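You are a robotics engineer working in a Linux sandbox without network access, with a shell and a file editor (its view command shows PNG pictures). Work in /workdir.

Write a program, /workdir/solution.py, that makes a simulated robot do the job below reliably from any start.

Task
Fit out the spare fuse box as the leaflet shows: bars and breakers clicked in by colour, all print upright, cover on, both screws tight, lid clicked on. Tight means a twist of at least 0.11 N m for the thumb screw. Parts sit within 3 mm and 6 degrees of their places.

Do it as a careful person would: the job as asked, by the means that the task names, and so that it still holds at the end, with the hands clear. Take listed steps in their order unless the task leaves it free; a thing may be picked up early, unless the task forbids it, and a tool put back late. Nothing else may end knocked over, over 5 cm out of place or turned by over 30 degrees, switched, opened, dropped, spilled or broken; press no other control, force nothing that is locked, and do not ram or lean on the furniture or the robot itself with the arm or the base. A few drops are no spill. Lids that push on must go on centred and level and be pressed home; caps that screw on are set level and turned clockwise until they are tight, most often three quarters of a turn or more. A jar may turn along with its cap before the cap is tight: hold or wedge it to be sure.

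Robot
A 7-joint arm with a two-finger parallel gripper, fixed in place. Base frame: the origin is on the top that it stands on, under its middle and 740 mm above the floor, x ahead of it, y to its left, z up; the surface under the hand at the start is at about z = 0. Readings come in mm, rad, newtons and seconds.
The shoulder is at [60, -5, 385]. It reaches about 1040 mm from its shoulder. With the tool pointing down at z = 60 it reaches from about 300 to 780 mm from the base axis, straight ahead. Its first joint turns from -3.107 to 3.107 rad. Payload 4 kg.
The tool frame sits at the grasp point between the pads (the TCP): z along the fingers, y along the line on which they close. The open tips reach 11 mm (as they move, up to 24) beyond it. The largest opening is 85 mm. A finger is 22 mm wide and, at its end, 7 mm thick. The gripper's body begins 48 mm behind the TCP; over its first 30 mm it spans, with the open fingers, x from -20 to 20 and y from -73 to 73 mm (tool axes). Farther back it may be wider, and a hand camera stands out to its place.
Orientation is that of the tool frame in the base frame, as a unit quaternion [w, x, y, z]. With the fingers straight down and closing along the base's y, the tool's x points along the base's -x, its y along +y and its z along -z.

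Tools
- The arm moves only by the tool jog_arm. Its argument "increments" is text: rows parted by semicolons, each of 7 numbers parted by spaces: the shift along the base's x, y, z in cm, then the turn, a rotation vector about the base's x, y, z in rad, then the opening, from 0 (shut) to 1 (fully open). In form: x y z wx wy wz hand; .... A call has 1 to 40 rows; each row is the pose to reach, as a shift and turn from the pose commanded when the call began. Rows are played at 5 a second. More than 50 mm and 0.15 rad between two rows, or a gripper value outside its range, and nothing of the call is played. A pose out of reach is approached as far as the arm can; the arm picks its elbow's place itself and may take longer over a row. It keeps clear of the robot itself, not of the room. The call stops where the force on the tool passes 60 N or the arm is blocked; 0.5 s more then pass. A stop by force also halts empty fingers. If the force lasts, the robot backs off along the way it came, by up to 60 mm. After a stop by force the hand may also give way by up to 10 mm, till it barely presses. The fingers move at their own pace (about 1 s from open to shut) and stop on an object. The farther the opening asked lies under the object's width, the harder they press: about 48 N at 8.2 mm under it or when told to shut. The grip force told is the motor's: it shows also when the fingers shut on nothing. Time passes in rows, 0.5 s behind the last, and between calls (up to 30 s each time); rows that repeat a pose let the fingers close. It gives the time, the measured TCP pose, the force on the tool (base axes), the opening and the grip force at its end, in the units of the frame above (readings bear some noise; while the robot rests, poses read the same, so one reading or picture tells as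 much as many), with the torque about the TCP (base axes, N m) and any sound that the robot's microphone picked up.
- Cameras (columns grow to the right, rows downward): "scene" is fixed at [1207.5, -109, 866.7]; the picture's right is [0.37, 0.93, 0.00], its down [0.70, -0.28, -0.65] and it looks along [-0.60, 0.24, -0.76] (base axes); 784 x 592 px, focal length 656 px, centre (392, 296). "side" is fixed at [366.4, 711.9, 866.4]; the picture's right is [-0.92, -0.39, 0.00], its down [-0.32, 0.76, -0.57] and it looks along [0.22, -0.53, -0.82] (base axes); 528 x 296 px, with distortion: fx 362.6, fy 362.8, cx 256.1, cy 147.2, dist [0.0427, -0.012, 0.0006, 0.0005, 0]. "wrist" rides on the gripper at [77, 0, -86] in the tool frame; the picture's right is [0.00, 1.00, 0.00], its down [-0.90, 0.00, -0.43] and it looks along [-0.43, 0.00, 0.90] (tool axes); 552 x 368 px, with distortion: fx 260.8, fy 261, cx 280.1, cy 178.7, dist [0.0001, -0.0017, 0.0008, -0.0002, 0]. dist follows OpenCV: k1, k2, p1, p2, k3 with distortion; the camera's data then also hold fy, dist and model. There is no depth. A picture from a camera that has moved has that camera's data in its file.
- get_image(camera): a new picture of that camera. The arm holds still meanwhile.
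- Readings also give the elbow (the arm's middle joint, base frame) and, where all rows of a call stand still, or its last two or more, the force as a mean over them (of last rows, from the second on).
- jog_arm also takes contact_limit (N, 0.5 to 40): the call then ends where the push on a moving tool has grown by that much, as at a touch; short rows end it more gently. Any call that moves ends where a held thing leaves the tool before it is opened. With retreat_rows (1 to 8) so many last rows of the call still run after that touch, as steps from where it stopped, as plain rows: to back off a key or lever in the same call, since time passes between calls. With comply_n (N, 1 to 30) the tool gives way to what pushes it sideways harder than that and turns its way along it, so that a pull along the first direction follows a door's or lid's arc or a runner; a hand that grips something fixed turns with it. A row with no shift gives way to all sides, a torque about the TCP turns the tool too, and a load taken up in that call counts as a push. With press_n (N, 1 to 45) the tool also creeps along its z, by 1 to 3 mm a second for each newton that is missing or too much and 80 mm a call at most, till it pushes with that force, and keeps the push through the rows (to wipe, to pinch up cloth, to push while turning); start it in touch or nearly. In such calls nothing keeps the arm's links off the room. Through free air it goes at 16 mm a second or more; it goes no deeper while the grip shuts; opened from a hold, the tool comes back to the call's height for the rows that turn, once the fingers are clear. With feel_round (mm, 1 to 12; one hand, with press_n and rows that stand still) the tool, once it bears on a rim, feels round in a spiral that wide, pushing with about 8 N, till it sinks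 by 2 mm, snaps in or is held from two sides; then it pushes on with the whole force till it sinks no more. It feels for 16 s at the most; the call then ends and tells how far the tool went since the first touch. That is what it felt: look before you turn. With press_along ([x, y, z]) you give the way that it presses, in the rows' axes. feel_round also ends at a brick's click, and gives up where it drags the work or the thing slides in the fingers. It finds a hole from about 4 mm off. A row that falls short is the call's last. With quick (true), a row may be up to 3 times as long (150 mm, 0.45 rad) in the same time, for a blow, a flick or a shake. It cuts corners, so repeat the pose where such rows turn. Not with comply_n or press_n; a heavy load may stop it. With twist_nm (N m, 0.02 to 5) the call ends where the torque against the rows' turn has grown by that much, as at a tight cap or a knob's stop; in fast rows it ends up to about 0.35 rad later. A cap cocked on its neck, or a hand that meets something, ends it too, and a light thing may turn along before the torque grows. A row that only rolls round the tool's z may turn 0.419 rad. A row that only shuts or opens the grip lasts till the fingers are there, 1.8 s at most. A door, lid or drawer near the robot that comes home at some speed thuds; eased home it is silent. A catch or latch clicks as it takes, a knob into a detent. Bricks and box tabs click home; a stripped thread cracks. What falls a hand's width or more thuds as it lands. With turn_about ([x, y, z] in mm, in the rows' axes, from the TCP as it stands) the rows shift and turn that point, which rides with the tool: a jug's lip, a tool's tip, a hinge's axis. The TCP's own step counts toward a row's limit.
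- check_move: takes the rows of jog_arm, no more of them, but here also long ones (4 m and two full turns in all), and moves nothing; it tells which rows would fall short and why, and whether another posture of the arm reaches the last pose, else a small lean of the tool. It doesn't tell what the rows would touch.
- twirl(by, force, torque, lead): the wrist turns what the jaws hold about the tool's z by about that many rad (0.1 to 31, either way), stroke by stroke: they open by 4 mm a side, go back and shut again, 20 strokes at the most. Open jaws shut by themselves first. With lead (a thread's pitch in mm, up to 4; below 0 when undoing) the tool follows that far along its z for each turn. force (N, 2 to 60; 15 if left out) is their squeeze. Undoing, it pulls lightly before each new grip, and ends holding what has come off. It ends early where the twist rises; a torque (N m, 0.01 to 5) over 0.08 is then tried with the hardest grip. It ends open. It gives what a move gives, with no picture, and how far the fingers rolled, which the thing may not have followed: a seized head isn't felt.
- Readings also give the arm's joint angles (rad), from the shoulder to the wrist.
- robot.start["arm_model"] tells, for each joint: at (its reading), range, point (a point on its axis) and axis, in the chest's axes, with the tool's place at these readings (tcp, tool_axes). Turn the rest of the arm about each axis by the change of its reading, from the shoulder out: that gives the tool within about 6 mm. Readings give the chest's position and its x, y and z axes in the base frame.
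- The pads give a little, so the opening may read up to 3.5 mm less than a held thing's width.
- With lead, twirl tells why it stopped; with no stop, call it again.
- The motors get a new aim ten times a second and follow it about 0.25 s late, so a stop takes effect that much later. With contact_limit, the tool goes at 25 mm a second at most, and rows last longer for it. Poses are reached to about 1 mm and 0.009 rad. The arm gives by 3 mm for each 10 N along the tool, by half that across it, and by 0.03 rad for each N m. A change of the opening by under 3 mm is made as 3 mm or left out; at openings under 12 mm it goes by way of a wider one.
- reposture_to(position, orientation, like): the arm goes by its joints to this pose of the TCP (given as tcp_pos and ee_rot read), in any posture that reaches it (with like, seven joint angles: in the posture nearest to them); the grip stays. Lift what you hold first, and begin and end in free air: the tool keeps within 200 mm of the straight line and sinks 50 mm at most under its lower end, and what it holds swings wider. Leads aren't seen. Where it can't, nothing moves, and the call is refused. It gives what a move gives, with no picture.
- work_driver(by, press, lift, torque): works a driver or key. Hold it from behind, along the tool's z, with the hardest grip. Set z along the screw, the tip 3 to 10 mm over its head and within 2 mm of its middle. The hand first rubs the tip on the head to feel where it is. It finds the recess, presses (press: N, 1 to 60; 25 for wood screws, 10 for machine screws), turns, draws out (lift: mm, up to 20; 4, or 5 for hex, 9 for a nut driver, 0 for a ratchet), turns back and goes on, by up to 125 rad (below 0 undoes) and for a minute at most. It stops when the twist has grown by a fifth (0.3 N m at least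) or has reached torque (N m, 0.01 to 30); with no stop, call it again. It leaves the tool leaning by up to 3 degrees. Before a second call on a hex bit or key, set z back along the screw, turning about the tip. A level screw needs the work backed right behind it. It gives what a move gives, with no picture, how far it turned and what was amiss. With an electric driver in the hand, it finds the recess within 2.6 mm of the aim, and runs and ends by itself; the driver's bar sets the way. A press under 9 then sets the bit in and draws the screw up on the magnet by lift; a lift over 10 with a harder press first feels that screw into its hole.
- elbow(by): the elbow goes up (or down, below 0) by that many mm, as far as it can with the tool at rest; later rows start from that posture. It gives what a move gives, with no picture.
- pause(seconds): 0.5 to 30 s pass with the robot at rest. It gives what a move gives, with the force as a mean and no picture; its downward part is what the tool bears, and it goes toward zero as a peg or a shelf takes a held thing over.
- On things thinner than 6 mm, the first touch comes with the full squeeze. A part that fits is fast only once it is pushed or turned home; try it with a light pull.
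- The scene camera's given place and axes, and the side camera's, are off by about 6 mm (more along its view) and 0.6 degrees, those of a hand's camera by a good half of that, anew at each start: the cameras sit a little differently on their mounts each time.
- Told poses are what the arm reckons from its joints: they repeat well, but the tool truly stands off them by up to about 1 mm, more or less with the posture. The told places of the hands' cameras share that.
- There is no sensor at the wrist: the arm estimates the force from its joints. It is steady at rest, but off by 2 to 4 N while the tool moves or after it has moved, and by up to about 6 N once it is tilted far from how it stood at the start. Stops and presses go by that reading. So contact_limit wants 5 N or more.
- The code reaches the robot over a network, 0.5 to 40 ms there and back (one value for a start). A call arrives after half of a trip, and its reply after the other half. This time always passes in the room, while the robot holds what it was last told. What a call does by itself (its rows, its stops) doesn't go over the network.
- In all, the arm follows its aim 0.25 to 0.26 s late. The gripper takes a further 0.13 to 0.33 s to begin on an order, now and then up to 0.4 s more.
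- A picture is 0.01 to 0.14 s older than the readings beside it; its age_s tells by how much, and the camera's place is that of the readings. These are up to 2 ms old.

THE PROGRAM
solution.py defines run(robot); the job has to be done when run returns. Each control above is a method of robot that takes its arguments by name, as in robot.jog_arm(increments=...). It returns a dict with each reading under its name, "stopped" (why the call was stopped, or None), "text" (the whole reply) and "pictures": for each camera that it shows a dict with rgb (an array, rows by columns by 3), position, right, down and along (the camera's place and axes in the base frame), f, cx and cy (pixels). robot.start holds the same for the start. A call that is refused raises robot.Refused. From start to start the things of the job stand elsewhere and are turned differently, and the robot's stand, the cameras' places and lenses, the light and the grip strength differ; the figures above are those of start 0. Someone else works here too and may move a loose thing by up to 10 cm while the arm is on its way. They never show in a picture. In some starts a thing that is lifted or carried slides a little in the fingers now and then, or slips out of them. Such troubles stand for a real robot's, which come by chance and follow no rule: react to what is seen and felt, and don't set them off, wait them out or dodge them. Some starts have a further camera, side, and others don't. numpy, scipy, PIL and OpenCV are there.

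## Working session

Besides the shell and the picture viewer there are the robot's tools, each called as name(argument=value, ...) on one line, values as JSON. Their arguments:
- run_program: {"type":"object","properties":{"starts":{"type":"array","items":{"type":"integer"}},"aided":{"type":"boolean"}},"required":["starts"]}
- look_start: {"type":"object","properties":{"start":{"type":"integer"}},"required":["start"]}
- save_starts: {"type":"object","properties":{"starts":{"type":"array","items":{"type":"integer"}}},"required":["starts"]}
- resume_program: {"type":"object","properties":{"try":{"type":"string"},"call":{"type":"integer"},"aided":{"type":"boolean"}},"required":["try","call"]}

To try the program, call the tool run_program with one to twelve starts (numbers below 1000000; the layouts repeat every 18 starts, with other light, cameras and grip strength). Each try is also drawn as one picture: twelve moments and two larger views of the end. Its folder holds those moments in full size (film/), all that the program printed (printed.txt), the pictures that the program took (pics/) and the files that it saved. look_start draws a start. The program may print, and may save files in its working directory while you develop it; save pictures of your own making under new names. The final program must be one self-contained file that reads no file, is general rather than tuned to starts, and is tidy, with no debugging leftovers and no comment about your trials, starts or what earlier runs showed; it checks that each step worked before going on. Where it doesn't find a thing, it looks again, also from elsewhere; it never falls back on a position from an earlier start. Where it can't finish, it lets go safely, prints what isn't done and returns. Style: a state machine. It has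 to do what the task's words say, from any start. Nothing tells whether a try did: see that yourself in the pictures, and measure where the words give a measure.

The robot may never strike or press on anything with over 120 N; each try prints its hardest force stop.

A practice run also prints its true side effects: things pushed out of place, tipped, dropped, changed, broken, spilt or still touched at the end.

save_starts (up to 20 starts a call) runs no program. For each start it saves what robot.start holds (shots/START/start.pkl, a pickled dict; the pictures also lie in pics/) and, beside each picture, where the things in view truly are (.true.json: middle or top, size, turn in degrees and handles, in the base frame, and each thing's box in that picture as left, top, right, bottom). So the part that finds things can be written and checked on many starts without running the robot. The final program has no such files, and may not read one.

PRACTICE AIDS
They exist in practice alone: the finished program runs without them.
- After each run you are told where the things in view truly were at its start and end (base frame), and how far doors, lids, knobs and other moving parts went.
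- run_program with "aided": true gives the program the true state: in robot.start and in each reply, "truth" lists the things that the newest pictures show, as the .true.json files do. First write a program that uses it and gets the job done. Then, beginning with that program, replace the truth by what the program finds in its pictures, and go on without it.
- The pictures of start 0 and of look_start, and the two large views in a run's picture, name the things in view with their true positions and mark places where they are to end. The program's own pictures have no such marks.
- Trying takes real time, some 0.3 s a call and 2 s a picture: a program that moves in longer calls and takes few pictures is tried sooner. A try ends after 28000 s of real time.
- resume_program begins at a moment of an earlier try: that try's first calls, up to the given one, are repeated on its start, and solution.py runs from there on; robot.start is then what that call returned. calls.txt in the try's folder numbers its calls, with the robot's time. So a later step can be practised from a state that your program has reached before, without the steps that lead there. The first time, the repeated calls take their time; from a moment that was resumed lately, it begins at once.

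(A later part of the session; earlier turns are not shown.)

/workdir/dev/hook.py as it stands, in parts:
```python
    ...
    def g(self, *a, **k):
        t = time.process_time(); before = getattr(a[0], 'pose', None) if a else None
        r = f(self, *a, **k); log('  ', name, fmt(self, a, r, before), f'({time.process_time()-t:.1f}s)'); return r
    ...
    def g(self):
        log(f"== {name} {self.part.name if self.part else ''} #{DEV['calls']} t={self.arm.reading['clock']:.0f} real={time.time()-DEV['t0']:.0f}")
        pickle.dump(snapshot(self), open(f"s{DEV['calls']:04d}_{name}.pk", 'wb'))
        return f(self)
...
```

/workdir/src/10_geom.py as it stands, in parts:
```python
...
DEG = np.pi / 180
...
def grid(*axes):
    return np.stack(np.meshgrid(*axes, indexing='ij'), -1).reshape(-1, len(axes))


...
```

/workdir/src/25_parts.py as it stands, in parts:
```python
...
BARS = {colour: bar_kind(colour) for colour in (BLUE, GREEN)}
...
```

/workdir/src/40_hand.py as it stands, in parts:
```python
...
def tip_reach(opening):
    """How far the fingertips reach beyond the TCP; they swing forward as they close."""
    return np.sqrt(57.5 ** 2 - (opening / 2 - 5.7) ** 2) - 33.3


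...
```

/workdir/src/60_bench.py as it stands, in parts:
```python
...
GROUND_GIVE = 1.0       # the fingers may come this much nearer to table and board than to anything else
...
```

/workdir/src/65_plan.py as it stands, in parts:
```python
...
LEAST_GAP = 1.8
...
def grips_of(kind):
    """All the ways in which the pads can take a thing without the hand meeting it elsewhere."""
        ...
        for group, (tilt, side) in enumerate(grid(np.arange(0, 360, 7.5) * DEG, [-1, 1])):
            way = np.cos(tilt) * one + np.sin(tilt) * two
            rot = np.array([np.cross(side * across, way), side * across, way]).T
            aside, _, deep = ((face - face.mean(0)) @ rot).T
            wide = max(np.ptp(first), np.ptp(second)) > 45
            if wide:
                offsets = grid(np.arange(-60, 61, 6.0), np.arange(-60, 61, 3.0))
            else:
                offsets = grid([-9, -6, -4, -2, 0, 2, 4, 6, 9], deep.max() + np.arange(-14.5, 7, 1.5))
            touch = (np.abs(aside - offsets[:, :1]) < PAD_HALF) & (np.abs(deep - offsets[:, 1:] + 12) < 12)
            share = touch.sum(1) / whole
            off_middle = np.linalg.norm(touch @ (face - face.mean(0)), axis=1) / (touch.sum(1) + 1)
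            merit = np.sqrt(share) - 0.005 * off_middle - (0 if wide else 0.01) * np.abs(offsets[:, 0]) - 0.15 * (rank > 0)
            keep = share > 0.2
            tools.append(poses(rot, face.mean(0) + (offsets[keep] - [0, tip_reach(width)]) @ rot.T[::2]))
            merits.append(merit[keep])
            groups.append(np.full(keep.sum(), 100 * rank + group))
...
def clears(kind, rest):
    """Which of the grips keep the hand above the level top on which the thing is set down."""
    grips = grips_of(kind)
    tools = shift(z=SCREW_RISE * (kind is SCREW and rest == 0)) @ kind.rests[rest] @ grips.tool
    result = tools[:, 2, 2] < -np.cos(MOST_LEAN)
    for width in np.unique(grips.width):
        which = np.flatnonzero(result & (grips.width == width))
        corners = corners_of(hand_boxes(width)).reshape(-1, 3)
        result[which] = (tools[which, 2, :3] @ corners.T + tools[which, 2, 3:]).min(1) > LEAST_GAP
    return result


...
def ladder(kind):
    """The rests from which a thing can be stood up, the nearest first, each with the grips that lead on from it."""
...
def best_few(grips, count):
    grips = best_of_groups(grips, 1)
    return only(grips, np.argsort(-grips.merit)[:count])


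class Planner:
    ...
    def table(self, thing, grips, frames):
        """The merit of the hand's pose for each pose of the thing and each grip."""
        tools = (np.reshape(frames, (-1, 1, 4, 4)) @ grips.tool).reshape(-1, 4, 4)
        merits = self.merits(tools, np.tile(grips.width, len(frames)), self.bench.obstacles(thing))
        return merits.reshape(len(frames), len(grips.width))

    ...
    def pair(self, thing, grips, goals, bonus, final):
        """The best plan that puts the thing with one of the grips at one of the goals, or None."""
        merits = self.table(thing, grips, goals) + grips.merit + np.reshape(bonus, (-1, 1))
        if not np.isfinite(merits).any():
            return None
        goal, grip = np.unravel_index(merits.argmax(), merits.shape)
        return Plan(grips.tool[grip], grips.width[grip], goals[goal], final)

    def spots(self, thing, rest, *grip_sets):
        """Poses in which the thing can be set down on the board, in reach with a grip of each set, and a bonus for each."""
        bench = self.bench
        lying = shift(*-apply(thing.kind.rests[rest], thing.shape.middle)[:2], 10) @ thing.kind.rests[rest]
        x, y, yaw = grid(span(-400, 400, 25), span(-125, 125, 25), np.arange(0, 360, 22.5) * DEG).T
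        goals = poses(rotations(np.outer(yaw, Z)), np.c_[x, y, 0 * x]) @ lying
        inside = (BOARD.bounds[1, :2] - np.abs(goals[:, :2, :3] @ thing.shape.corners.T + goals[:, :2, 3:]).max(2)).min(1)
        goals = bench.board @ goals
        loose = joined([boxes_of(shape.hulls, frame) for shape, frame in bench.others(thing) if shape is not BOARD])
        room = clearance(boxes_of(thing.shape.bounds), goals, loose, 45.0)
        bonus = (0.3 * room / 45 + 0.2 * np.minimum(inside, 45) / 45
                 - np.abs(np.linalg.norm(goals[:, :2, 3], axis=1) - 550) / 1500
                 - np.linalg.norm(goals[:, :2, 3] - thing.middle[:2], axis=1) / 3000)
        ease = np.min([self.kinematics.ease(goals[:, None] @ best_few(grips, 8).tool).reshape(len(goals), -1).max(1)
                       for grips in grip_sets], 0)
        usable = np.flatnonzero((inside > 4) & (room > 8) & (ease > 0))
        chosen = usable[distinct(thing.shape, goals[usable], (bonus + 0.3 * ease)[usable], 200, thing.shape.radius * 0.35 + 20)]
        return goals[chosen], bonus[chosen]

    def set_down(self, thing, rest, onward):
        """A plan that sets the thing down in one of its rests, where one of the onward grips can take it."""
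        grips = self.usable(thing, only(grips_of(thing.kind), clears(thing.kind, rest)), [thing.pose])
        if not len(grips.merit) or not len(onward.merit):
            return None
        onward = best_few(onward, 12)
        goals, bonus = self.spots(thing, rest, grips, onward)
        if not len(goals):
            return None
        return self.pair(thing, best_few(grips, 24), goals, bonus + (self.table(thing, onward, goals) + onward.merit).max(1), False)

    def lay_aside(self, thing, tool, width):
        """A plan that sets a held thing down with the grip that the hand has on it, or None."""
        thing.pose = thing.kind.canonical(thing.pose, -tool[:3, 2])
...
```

```bash
cd /workdir; python - <<'E'
def sub(f,a,b):
    s=open(f).read(); assert s.count(a)==1,(f,a,s.count(a)); open(f,'w').write(s.replace(a,b))
P='src/65_plan.py'
sub(P,"(bonus + 0.3 * ease)[usable], 200, thing.shape.radius * 0.35 + 20)]","(bonus + 0.3 * ease)[usable], 400, 12)]")
sub(P,"""        if not len(goals):
            return None
        return self.pair(thing, best_few(grips, 24), goals, bonus + (self.table(thing, onward, goals) + onward.merit).max(1), False)
""","""        if not len(goals):
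            return None
        bonus = bonus + (self.table(thing, onward, goals) + onward.merit).max(1)
        best = np.argsort(-bonus)[:max(1, min(120, np.isfinite(bonus).sum()))]
        return self.pair(thing, best_few(grips, 24), goals[best], bonus[best], False)
""")
sub(P,"tools[which, 2, 3:]).min(1) > LEAST_GAP","tools[which, 2, 3:]).min(1) > LEAST_GAP - GROUND_GIVE / 2")
sub(P,"offsets = grid([-9, -6, -4, -2, 0, 2, 4, 6, 9], deep.max() + np.arange(-14.5, 7, 1.5))","offsets = grid([-9, -6, -4, -2, -1, 0, 1, 2, 4, 6, 9], deep.max() + np.arange(-14.5, 7, 1.0))")
E
cat > dev/a8.py <<'E'
exec(open('/workdir/dev/lib.py').read())
k=BARS[BLUE]; t=time.time(); g=ladder(k)[1]; print(time.time()-t,len(grips_of(k).merit))
for T,m in zip(g.tool,g.merit): print(np.round(np.arccos(-T[1,2])/DEG),T[:3,0],T[:3,3],round(m,2),(k.rests[1]@T@np.array([[11,0,tip_reach(56),1],[-11,0,tip_reach(56),1]]).T)[2].min().round(1),(T@np.array([[11,0,tip_reach(56),1],[-11,0,tip_reach(56),1]]).T)[2].min().round(1))
E
python dev/a8.py
```

```text
1.3201682567596436 64776
30.0 [ 0.   -0.5   0.87] [ 0.   18.65 21.08] 0.44 2.1 1.7
52.0 [ 0.    0.79 -0.61] [ 0.   17.11 23.73] 0.42 2.4 1.4
60.0 [ 0.    0.87 -0.5 ] [ 0.   14.94 25.88] 0.43 1.6 3.3
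60.0 [ 0.    0.87 -0.5 ] [ 0.   16.67 24.88] 0.39 3.3 2.3
60.0 [ 0.    0.87 -0.5 ] [ 0.   16.17 24.01] 0.45 2.8 1.5
```

```bash
cd /workdir; ls; wc -l src/*.py; cat dev/build.sh; cat dev/hook.py
```

```text
__pycache__
dev
pics
runs
shots
solution.py
src
start0
tools_list.py
v
   113 src/10_geom.py
   164 src/20_shapes.py
   114 src/25_parts.py
   271 src/30_view.py
   183 src/35_search.py
   125 src/40_hand.py
   189 src/50_arm.py
    95 src/60_bench.py
   255 src/65_plan.py
    90 src/70_eye.py
   474 src/80_job.py
  2073 total
#!/bin/sh
cd /workdir; cat src/*.py "$@" > solution.py; python3 -m py_compile solution.py


# ---- development hooks ----
import pickle, time, traceback
np.set_printoptions(precision=2, suppress=True, linewidth=200)
LOG = open('log.txt', 'w')
DEV = dict(calls=0, pics=0, job=None, t0=time.time())
def log(*a): print(*a, file=LOG, flush=True)
def show(T): return 'None' if T is None else f"{np.round(T[:3,3],1)} rpy {np.round(Rotation.from_matrix(T[:3,:3]).as_euler('xyz',degrees=True),1)}"
KNOWN = {'mean force', "joints allow a turn about the tool's z of", 'stopped', 'text', 'clock', 'tcp_pos', 'ee_rot', 'force', 'torque', 'gripper_width', 'grasp_force', 'joint angles', 'elbow', 'chest position', 'chest axes', 'truth', 'pictures'}
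_call = Arm.call
def call(self, name, **k):
    r = _call(self, name, **k); DEV['calls'] += 1
    o = ' '.join(f'{a[:5]}={b}' for a, b in k.items() if a not in ('increments', 'like', 'position', 'orientation', 'press_along'))
    extra = [l for l in r['text'].split('\n') if l.split(':')[0] not in KNOWN]
    log(f"   #{DEV['calls']} t={r['clock']:.0f} {name[:5]}x{k.get('increments','').count(';')+1} {o or ''} -> {np.array(r['tcp_pos'])} F{np.array(r['force'])} w{r['gripper_width']}", (r['stopped'] or '')[:int(60 if name == 'jog_arm' else 400)], [e for e in extra if e != r['stopped']] or '')
    return r
Arm.call = call
_picture = Eye.picture
def picture(self, camera):
    DEV['calls'] += 1
    return _picture(self, camera)
Eye.picture = picture
def snapshot(job):
    b = job.bench
    return dict(board=b.board, leaflet=b.leaflet, poses=[t.pose for t in b.things], fitted=[t.fitted for t in b.things], gain=job.eye.gain, mount=job.eye.mount, told=job.eye.told,
                held=job.held, gripped=job.gripped, part=None if job.part is None else b.things.index(job.part), plan=None if job.plan is None else tuple(job.plan), asked=job.arm.asked, calls=DEV['calls'], joints=job.arm.joints, tool=job.arm.tool, opening=job.arm.opening, reading={k: v for k, v in job.arm.reading.items() if k not in ('pictures', 'text')}, extra={k: v for k, v in vars(job).items() if k in ('picks', 'turned', 'tight')}, setbacks=[t.setbacks for t in b.things])
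_look = Eye.look
def look(self, *a):
    v = _look(self, *a); DEV['pics'] += 1
    p = dict(v.picture); p['rgb'] = cv2.imencode('.png', p['rgb'])[1]
    pickle.dump(dict(picture=p, **snapshot(DEV['job'])), open(f"v{DEV['pics']:03d}.pk", 'wb')); log(f"   #{DEV['calls']} picture v{DEV['pics']:03d}")
    return v
Eye.look = look
def traced(cls, name, fmt):
    f = getattr(cls, name)
    def g(self, *a, **k):
        t = time.process_time(); before = getattr(a[0], 'pose', None) if a else None
        r = f(self, *a, **k); log('  ', name, fmt(self, a, r, before), f'({time.process_time()-t:.1f}s)'); return r
    setattr(cls, name, g)
def moved_by(a, b): return '' if a is None or b is None else 'moved %s %.1fdeg' % (b[:3, 3] - a[:3, 3], gap(a, b)[1] / DEG)
traced(Eye, 'refit', lambda s, a, r, b: f'{a[0].name} x{len(a[1])} {r.score:.2f} n{r.count:.0f} {moved_by(b, r.pose)}')
traced(Eye, 'track', lambda s, a, r, b: f'{a[0].name} {r} {moved_by(b, a[0].pose)}')
traced(Eye, 'find', lambda s, a, r, b: f'{a[0].name} {r} {show(a[0].pose)} {moved_by(b, a[0].pose)}')
traced(Eye, 'in_hand', lambda s, a, r, b: f'{"SLID " * r[1]}{r[0].score:.2f} n{r[0].count:.0f} intool {moved_by(inverse(s.arm.tool) @ b, inverse(s.arm.tool) @ r[0].pose)} inbox {show(inverse(s.bench.box.pose) @ r[0].pose) if s.bench.box.pose is not None else None}')
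traced(Planner, 'plan', lambda s, a, r, b: 'None' if r is None else f'final={r.final} w={r.width} tool {show(r.tool)} lean {np.arccos(-(b @ r.tool)[2, 2]) / DEG:.0f}>{np.arccos(min(1, -(r.goal @ r.tool)[2, 2])) / DEG:.0f} goal {show(r.goal)}')
STATES = 'find_board find_leaflet survey choose locate reach approach grasp set_down bring seat press poke check note tighten recover give_up finish'.split()
def as_state(name):
    f = getattr(Job, name)
    def g(self):
        log(f"== {name} {self.part.name if self.part else ''} #{DEV['calls']} t={self.arm.reading['clock']:.0f} real={time.time()-DEV['t0']:.0f}")
        pickle.dump(snapshot(self), open(f"s{DEV['calls']:04d}_{name}.pk", 'wb'))
        return f(self)
    g.__name__ = name; setattr(Job, name, g)
for _n in STATES: as_state(_n)
def restore(job, s):
    b = job.bench; b.board, b.leaflet = s['board'], s['leaflet']
    for t, p, f in zip(b.things, s['poses'], s['fitted']): t.pose, t.fitted = p, f
    job.eye.gain, job.eye.mount, job.eye.told = s['gain'], s['mount'], s['told']; job.held = s['held']; job.gripped = s.get('gripped', s['held']); job.arm.asked = s['asked']
    b.box.fitted = job.eye.calibrated = b.box.pose is not None; b.box.fitted = True; vars(job).update(s.get('extra', {}))
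    job.part = None if s['part'] is None else b.things[s['part']]; job.plan = s['plan'] and Plan(*(tuple(s['plan']) + (0,) * 3)[:len(Plan._fields)]); DEV['calls'] = s['calls']
RESUME = None
class Proxy:
    def __init__(self, robot, start): self._r, self.start = robot, start
    def __getattr__(self, n): return getattr(self._r, n)
def run(robot):
    if RESUME:
        start, snap, pic, calls = pickle.loads(RESUME)
        now = robot.start
        robot = Proxy(robot, dict(start, pictures={'wrist': dict(pic, rgb=np.zeros((20, 20, 3), np.uint8))}))
    job = DEV['job'] = Job(robot)
    if RESUME:
        restore(job, snap); job.arm.reading = now if 'tcp_pos' in now else snap['reading']; DEV['calls'] = calls
    pickle.dump({k: v for k, v in robot.start.items() if k != 'pictures'}, open('start.pk', 'wb'))
    try: main(job)
    except Exception: log(traceback.format_exc()); print(traceback.format_exc()[-400:])
def main(job): job.run(job.find_board)
_after = Job.after
def after(self, trouble, state):
    log('!! TROUBLE', self.part.name, trouble); return _after(self, trouble, state)
Job.after = after
_fl = find_leaflet
def find_leaflet(*a):
    r = _fl(*a); log('   leaflet', round(r.score, 2), show(r.pose)); return r
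```

```bash
cd /workdir; cat src/10_geom.py src/20_shapes.py src/25_parts.py
```

```text
import itertools
from collections import namedtuple
from functools import cached_property, lru_cache

import cv2
import numpy as np
from scipy.spatial.transform import Rotation

# ----------------------------------------------------------------------------
# Geometry. Lengths are in mm, angles in rad, poses are 4 x 4 matrices.
# ----------------------------------------------------------------------------

X, Y, Z = np.eye(3)
DEG = np.pi / 180


def pose(rot=None, pos=(0, 0, 0)):
    result = np.eye(4)
    if rot is not None:
        result[:3, :3] = rot
    result[:3, 3] = pos
    return result


def shift(x=0.0, y=0.0, z=0.0):
    return pose(None, (x, y, z))


def rotation(vector):
    return cv2.Rodrigues(np.asarray(vector, float))[0]


def rotation_vector(rot):
    return Rotation.from_matrix(rot).as_rotvec()


def turn(axis, angle):
    return pose(rotation(np.asarray(axis) * angle))


def inverse(frame):
    return pose(frame[:3, :3].T, -frame[:3, :3].T @ frame[:3, 3])


def apply(frame, points):
    return np.asarray(points) @ frame[:3, :3].T + frame[:3, 3]


def unit(vectors):
    return vectors / np.maximum(np.linalg.norm(vectors, axis=-1, keepdims=True), 1e-9)


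def yaw_of(frame):
    return np.arctan2(frame[1, 0], frame[0, 0])


def angle_between(a, b):
    return np.arccos(np.clip(np.dot(unit(a), unit(b)), -1, 1))


def gap(a, b):
    """Distance and angle from one pose to another."""
    cosine = (np.trace(a[:3, :3].T @ b[:3, :3]) - 1) / 2
    return np.linalg.norm(a[:3, 3] - b[:3, 3]), np.arccos(np.clip(cosine, -1, 1))


def swing(a, b):
    """The shortest rotation that takes direction a to direction b."""
    return rotation(unit(np.cross(a, b)) * angle_between(a, b))


def nudged(frame, step, about):
    """The pose shifted by step[:3] and turned by step[3:] about a point, in the outer axes."""
    rot = rotation(step[3:])
    return pose(rot, about - rot @ about + step[:3]) @ frame


def spread(low, high, step):
    """The middles of equal pieces, about one step long, between two values."""
    count = max(1, int(round((high - low) / step)))
    return low + (np.arange(count) + 0.5) * (high - low) / count


def span(low, high, step):
    """Values from low to high, both included, at most one step apart."""
    return np.linspace(low, high, int(np.ceil((high - low) / step - 1e-9)) + 1)


def grid(*axes):
    return np.stack(np.meshgrid(*axes, indexing='ij'), -1).reshape(-1, len(axes))


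def directions(count):
    """Unit vectors spread evenly over all sides."""
    z, angle = spread(-1, 1, 2 / count), np.arange(count) * np.pi * (3 - np.sqrt(5))
    return np.c_[np.sqrt(1 - z * z) * np.cos(angle), np.sqrt(1 - z * z) * np.sin(angle), z]


def evenly(weights, count):
    """So many indices, each drawn about as often as its weight says."""
    return np.searchsorted(np.cumsum(weights), spread(0, 1, 1 / count) * np.sum(weights))


def poses(rot, pos):
    """Many poses at once; the two arguments broadcast."""
    shape = np.broadcast_shapes(np.shape(rot)[:-2], np.shape(pos)[:-1])
    result = np.tile(np.eye(4), shape + (1, 1))
    result[..., :3, :3], result[..., :3, 3] = rot, pos
    return result


def rotations(vectors):
    return Rotation.from_rotvec(np.array(vectors, float)).as_matrix()


# ----------------------------------------------------------------------------
# Shapes of the things, as blocks and upright rods. Origin: middle of the underside.
# ----------------------------------------------------------------------------

(AIR, WHITE, BLACK, GREEN, RED, BLUE, YELLOW, PURPLE, BRASS, STEEL,
 WOOD, SMOKE, MAT, TABLE, PAPER) = range(15)
PRINT = 0.5     # depth given to printed patches and holes, which are no obstacles
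SKETCH = 48     # points of each kind in a shape's sketch
SIDES = directions(90)


class Shape:
    """blocks: (x0, x1, y0, y1, z0, z1, material); rods: (x, y, radius, z0, z1, material).

    Where two overlap, the later one shows.
    """

    def __init__(self, blocks, rods=(), step=3.0):
        blocks = np.array(blocks, float).reshape(-1, 7)
        self.rods = np.array(rods, float).reshape(-1, 6)
        self.material = np.r_[blocks[:, 6], self.rods[:, 5]].astype(int)
        swell = 1e-4 * np.arange(len(self.material))[:, None]
        self.low = np.sort(blocks[:, :6].reshape(-1, 3, 2))[..., 0] - swell[:len(blocks)]
        self.high = np.sort(blocks[:, :6].reshape(-1, 3, 2))[..., 1] + swell[:len(blocks)]
        self.rods[:, 3:5] += swell[len(blocks):] * [-1, 1]
        x, y, radius, z0, z1 = self.rods[:, :5].T
        low = np.r_[self.low, np.c_[x - radius, y - radius, z0]]
        high = np.r_[self.high, np.c_[x + radius, y + radius, z1]]
        self.pieces = np.stack([low, high], 1)
        self.hulls = self.pieces[(high - low).min(1) > PRINT + 0.1]
        self.bounds = np.array([low.min(0), high.max(0)])
        self.middle = self.bounds.mean(0)
        self.radius = np.linalg.norm(self.bounds[1] - self.middle)
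        self.corners = grid(*self.bounds.T)
        self.step = step
        self.sketches = {}
        self.edge_points, self.edge_ways = self._edges()

    def material_at(self, points):
        within = ((points[:, None] > self.low) & (points[:, None] < self.high)).all(-1)
        x, y, radius, z0, z1 = self.rods[:, :5].T
        round_ = np.hypot(points[:, :1] - x, points[:, 1:2] - y) < radius
        within = np.c_[within, round_ & (points[:, 2:] > z0) & (points[:, 2:] < z1)]
        last = within.shape[1] - 1 - within[:, ::-1].argmax(1)
        return np.where(within.any(1), self.material[last], AIR)

    def _edges(self):
        """Points on the creases and colour borders, with the direction of each."""
        points, ways, sides = [], [], []
        for low, high in zip(self.low, self.high):
            for axis in range(3):
                if high[axis] - low[axis] < 2.0:
                    continue
                values = [[a, b] for a, b in zip(low, high)]
                values[axis] = spread(low[axis], high[axis], self.step)
                for point in grid(*values):
                    points.append(point)
                    ways.append(np.eye(3)[axis])
                    sides.append(np.eye(3)[axis - 1])
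        for x, y, radius, z0, z1, _ in self.rods:
            for z, angle in grid([z0, z1], spread(0, 2 * np.pi, min(self.step / radius, 0.8))):
                points.append([x + radius * np.cos(angle), y + radius * np.sin(angle), z])
                ways.append([-np.sin(angle), np.cos(angle), 0])
                sides.append(Z)
        points, ways, sides = np.array(points), np.array(ways), np.array(sides)
        round_about = np.array([self.material_at(points + 0.2 * (a * sides + b * np.cross(ways, sides)))
                                for a, b in grid([-1, 1], [-1, 1])])
        filled = (round_about != AIR).sum(0)
        mixed = np.where(round_about == AIR, 99, round_about).min(0) != round_about.max(0)
        real = (filled % 2 == 1) | ((filled == 2) & mixed)
        return points[real], ways[real]

    def edges_from(self, eye):
        """The edge points together with the outlines that the rods show to an eye."""
        points, ways = [self.edge_points], [self.edge_ways]
        for x, y, radius, z0, z1, _ in self.rods:
            distance = np.hypot(eye[0] - x, eye[1] - y)
            if z1 - z0 > 4 and distance > 1.5 * radius:
                angle = np.arctan2(eye[1] - y, eye[0] - x) + np.arccos(radius / distance) * np.array([-1, 1])
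                angle, z = grid(angle, spread(z0, z1, self.step)).T
                points.append(np.c_[x + radius * np.cos(angle), y + radius * np.sin(angle), z])
                ways.append(np.tile(Z, (len(z), 1)))
        return np.concatenate(points), np.concatenate(ways)

    def aspect(self, eye, fineness):
        """The edges that an eye of this angular fineness sees.

        For each: point, direction, a step across it, the materials before and after, the change of normal.
        """
        points, ways = self.edges_from(eye)
        distance = np.linalg.norm(points - eye, axis=1)
        keep = np.linalg.norm(np.cross(ways, points - eye), axis=1) > 0.3 * distance
        keep &= (1 - self.cast(eye, points - eye)[0]) * distance < 0.5
        points, ways, distance = points[keep], ways[keep], distance[keep]
        aside = unit(np.cross(ways, points - eye)) * (fineness * distance)[:, None]
        (depth0, left, normal0), (depth1, right, normal1) = (self.cast(eye, points + s * aside - eye) for s in (-1, 1))
        jump = np.abs(np.minimum(depth0, 9) - np.minimum(depth1, 9)) * distance > 6
        keep = (left != right) | (left != AIR) & (jump | ((normal0 * normal1).sum(1) < 0.5))
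        return [field[keep] for field in (points, ways, aside, left, right, normal1 - normal0)]

    def sketch(self, index):
        """A few points on the faces and edges that show from one of SIDES: faces, materials, edges, directions."""
        if index not in self.sketches:
            eye = self.middle + SIDES[index] * (250 + self.radius)
            across = swing(Z, SIDES[index])[:, :2]
            rays = self.middle - eye + grid(*[spread(-1.2, 1.2, 0.04)] * 2) @ across.T * self.radius
            length, material, _ = self.cast(eye, rays)
            share = np.bincount(material)[material] ** -0.5 * (material != AIR)
            faces = evenly(share, SKETCH)
            points, ways, _, left, right, _ = self.aspect(eye, 0.004)
            edges = evenly(np.where(left != right, 1.0, 0.4), SKETCH)
            self.sketches[index] = (eye + rays[faces] * length[faces, None], material[faces], points[edges], ways[edges])
        return self.sketches[index]

    def cast(self, eye, rays):
        """Where rays from the eye first hit: length in rays (inf for a miss), material, normal."""
        rays = np.where(np.abs(rays) < 1e-9, 1e-9, rays)
        eye = np.broadcast_to(eye, rays.shape)
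        rows = np.arange(len(rays))
        a, b = (self.low - eye[:, None]) / rays[:, None], (self.high - eye[:, None]) / rays[:, None]
        enter, leave = np.minimum(a, b), np.maximum(a, b).min(-1)
        face = enter.argmax(-1)
        enter = enter.max(-1)
        if len(self.rods):
            offset = eye[:, None, :2] - self.rods[:, :2]
            square = (rays[:, :2] ** 2).sum(1)[:, None]
            half = (offset * rays[:, None, :2]).sum(-1) / square
            room = half ** 2 - ((offset ** 2).sum(-1) - self.rods[:, 2] ** 2) / square
            root = np.sqrt(np.maximum(room, 0))
            a, b = (self.rods[:, 3] - eye[:, 2:]) / rays[:, 2:], (self.rods[:, 4] - eye[:, 2:]) / rays[:, 2:]
            face = np.c_[face, np.where(np.minimum(a, b) > -half - root, 2, 3)]
            enter = np.c_[enter, np.maximum(np.minimum(a, b), -half - root)]
            leave = np.c_[leave, np.where(room > 0, np.minimum(np.maximum(a, b), root - half), -np.inf)]
        enter = np.where((enter < leave) & (enter > 0), enter, np.inf)
        first = enter.argmin(1)
        length, face = enter[rows, first], face[rows, first]
        hit = np.isfinite(length)
        normal = -np.sign(rays) * (face[:, None] == np.arange(3))
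        curved = hit & (face == 3)
        if curved.any():
            spot = eye[curved] + rays[curved] * length[curved, None]
            normal[curved, :2] = unit(spot[:, :2] - self.rods[first[curved] - len(self.low), :2])
        return length, np.where(hit, self.material[first], AIR), normal * hit[:, None]


def block(x, y, z, material):
    """A block from its three ranges; a single number stands for a range about zero."""
    return tuple(v for r in (x, y, z) for v in ((-r, r) if np.isscalar(r) else r)) + (material,)


def patch(x, y, z, material):
    return block(x, y, (z - PRINT, z), material)


def spot(x, y, radius, z, material):
    return x, y, radius, z - PRINT, z, material


def walls(outer, inner, z, material):
    """Four walls between two half sizes."""
    return ([block((s * inner[0], s * outer[0]), outer[1], z, material) for s in (-1, 1)]
            + [block(outer[0], (s * inner[1], s * outer[1]), z, material) for s in (-1, 1)])


STRIP = (GREEN, RED, BLUE, YELLOW, PURPLE)


def box_shape():
    blocks = [block(130, 85, (0, 3), STEEL), block(124, 74, (3, 7), WHITE)]
    blocks += walls((124, 74), (117, 67), (7, 22), WHITE) + walls((119.5, 69.5), (117, 67), (22, 30), WHITE)
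    blocks += [block(70, 17.5, (13.5, 14.5), STEEL)]
    blocks += [patch((x - 5, x + 5), 2.5, 14.5, BLACK) for x in range(-50, 51, 25)]
    blocks += [patch((18 * k - 26, 18 * k - 10), (-60.5, -43.5), 7, colour) for k, colour in enumerate(STRIP)]
    for s, colour in ((-1, BLUE), (1, GREEN)):
        blocks += [block((s * 63.5, s * 67.5), 12, (14.5, 26.5), WHITE),
                   block((s * 12, s * 68), (49, 61), (7, 21), WHITE),
                   block((s * 20, s * 60), (53.5, 56.5), (21, 26), colour),
                   patch((s * 72, s * 84), (49.2, 60.8), 7, colour)]
    rods = [rod for x in (-105, 105) for rod in
            ((x, 0, 6.5, 7, 45, WHITE), (x, 0, 6.5, 45, 59, BRASS), spot(x, 0, 3, 59, BLACK))]
    return Shape(blocks, rods, step=5)


def module_shape(half, colour):
    blocks = [block(half, 40, (6, 50), WHITE), block(half, 22.5, (50, 67), colour),
              patch(half - 1, (1, 21), 67, WHITE), block(half - 2, (-15, -7), (67, 75), BLACK)]
    blocks += [block(half, (s * 18, s * 40), (0, 6), WHITE) for s in (-1, 1)]
    return Shape(blocks)


def bar_shape(colour):
    blocks = [block(28, 6, (6, 16), colour), block(26, 3.8, (16, 22), BRASS)]
    blocks += [block(28, (s * 2, s * 6), (0, 6), colour) for s in (-1, 1)]
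    return Shape(blocks, [(x, 0, 2.5, 22, 23, STEEL) for x in spread(-26, 26, 8.7)], step=2.2)


def cover_shape():
    blocks = walls((124, 74), (121, 71), (0, 37), WHITE) + walls((124, 74), (64, 23.5), (37, 40), WHITE)
    blocks += walls((67, 27), (64, 23.5), (40, 52), WHITE)
    blocks += [patch((-56, -38), (-62, -55), 40, YELLOW), patch((-51, -43), (-55, -47), 40, YELLOW)]
    return Shape(blocks, [spot(x, 0, 3, 40, BLACK) for x in (-105, 105)], step=5)


def leaflet_shape():
    """The panel, with its foot edge along x and its print towards z."""
    blocks = [block(210, (0, 300), (-4, 0), PAPER), patch((46, 154), (14, 84), 0, STEEL)]
    blocks += [patch(200, (y - 2, y + 2), 0, STEEL) for y in (12, 100, 187, 274)]
    blocks += [patch((x - 2, x + 2), (y, 274), 0, STEEL) for x, y in ((-200, 12), (-100, 100), (0, 12), (100, 100), (200, 12))]
    return Shape(blocks, step=12)


class Kind:
    """What is known of one sort of thing.

    marks: (material, point) of the spots by which it is told at first sight.
    faces: where the pads may take it: the closing axis, and the ranges along it and the next two axes.
    tumbles: (axis, quarter turns) to the other poses in which it stays on a level top.
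    turns: how many equal looks it has in a turn about its own z (0: it is round).
    slant: how far the hand may lean against the thing's z when it is fitted.
    knob: where the shut fingers press it home, if it is of a sort that clicks.
    """

    def __init__(self, shape, marks, faces=(), tumbles=(), turns=1, slant=0.0, knob=None, upright=np.eye(4)):
        self.shape, self.marks, self.faces, self.knob = shape, marks, faces, knob
        self.tumbles, self.turns, self.slant = tumbles, turns, slant
        self.spins = poses(rotations(np.outer(np.arange(turns or 24) * 2 * np.pi / (turns or 24), Z)), np.zeros(3))
        self.rests = [upright]
        for axis, quarters in tumbles:
            rest = turn(axis, quarters * np.pi / 2)
            self.rests.append(shift(z=-apply(rest, shape.corners)[:, 2].min()) @ rest)

    def canonical(self, frame, up):
        """Of the poses that look the same, one that is like one of the rests when a direction is taken as up."""
        up = up @ frame[:3, :3]
        if self.turns == 0:
            return frame @ turn(Z, np.arctan2(-up[1], -up[0]))
        return frame @ max(self.spins, key=lambda spin: max(rest[2, :3] @ spin[:3, :3].T @ up for rest in self.rests))

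    def misfit(self, frame, goal):
        """The shift of the thing's middle from where a goal has it, and the angle by which it is turned from there."""
        angle = min(gap(frame @ spin, goal)[1] for spin in self.spins) if self.turns else angle_between(frame[:3, 2], goal[:3, 2])
        return apply(frame, self.shape.middle) - apply(goal, self.shape.middle), angle

    def levelled(self, frame):
        """The nearest pose in which the thing lies or stands squarely."""
        up = frame[2, :3]
        square = up * [1, 1, 0] if self.turns == 0 and abs(up[2]) < 0.7 else up * (np.abs(up) == np.abs(up).max())
        return nudged(frame, np.r_[0, 0, 0, rotation_vector(swing(frame[:3, :3] @ square, Z))], apply(frame, self.shape.middle))


def module_kind(half, colour):
    marks = [(BLACK, (0, -11, 71)), (WHITE, (0, 0, 35))] if colour == WHITE else [(colour, (0, -6, 60))]
    faces = [(1, (-22.5, 22.5), (50, 67), (-half, half)), (0, (-half, half), (-22, 22), (10, 62))]
    return Kind(module_shape(half, colour), marks, faces, [(Y, 1), (Y, -1), (X, 1), (X, -1)], knob=(0, 11, 67))


def bar_kind(colour):
    faces = [(0, (-28, 28), (-6, 6), (0, 16)), (1, (-6, 6), (0, 16), (-20, 20)), (2, (0, 23), (-20, 20), (-4, 4))]
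    return Kind(bar_shape(colour), [(colour, (0, 0, 9))], faces, [(X, 1), (X, 2)], turns=2, knob=(0, 0, 23))


BOARD = Shape([block(420, 155, (0, 10), MAT)], step=12)
LEAFLET = leaflet_shape()
BOX = Kind(box_shape(), [(BRASS, (x, 0, 56)) for x in (-105, 105)])
HOLDER = Kind(Shape([block(42, 16, (0, 16), WOOD)], [spot(x, 0, 2.5, 16, BLACK) for x in (-22, 22)]),
              [(WOOD, (0, 0, 16))], turns=2)
BARS = {colour: bar_kind(colour) for colour in (BLUE, GREEN)}
MAIN = module_kind(17.75, WHITE)
BREAKERS = {colour: module_kind(8.75, colour) for colour in STRIP}
COVER = Kind(cover_shape(), [(YELLOW, (-47, -56, 40)), (BLACK, (-105, 0, 40))],
             [(1, (-27, 27), (40, 52), (-67, 67))], slant=65 * DEG)
SCREW = Kind(Shape([], [(0, 0, 2, 0, 14, STEEL), (0, 0, 9.5, 14, 29, BLACK)], step=1.5), [(BLACK, (0, 0, 22))],
             [(1, (-9.6, 9.6), (14, 29), (-2, 2)), (2, (0, 29), (-4, 4), (-4, 4))],
             [(Y, 1), (Y, 2)], turns=0, slant=62 * DEG, upright=shift(z=-14))
LID = Kind(Shape([block(70.5, 30, (0, 20), SMOKE)], step=4), [(SMOKE, (0, 0, 20))],
           [(1, (-30, 30), (3, 20), (-70, 70))], turns=2, slant=25 * DEG, knob=(0, 0, 20))
```

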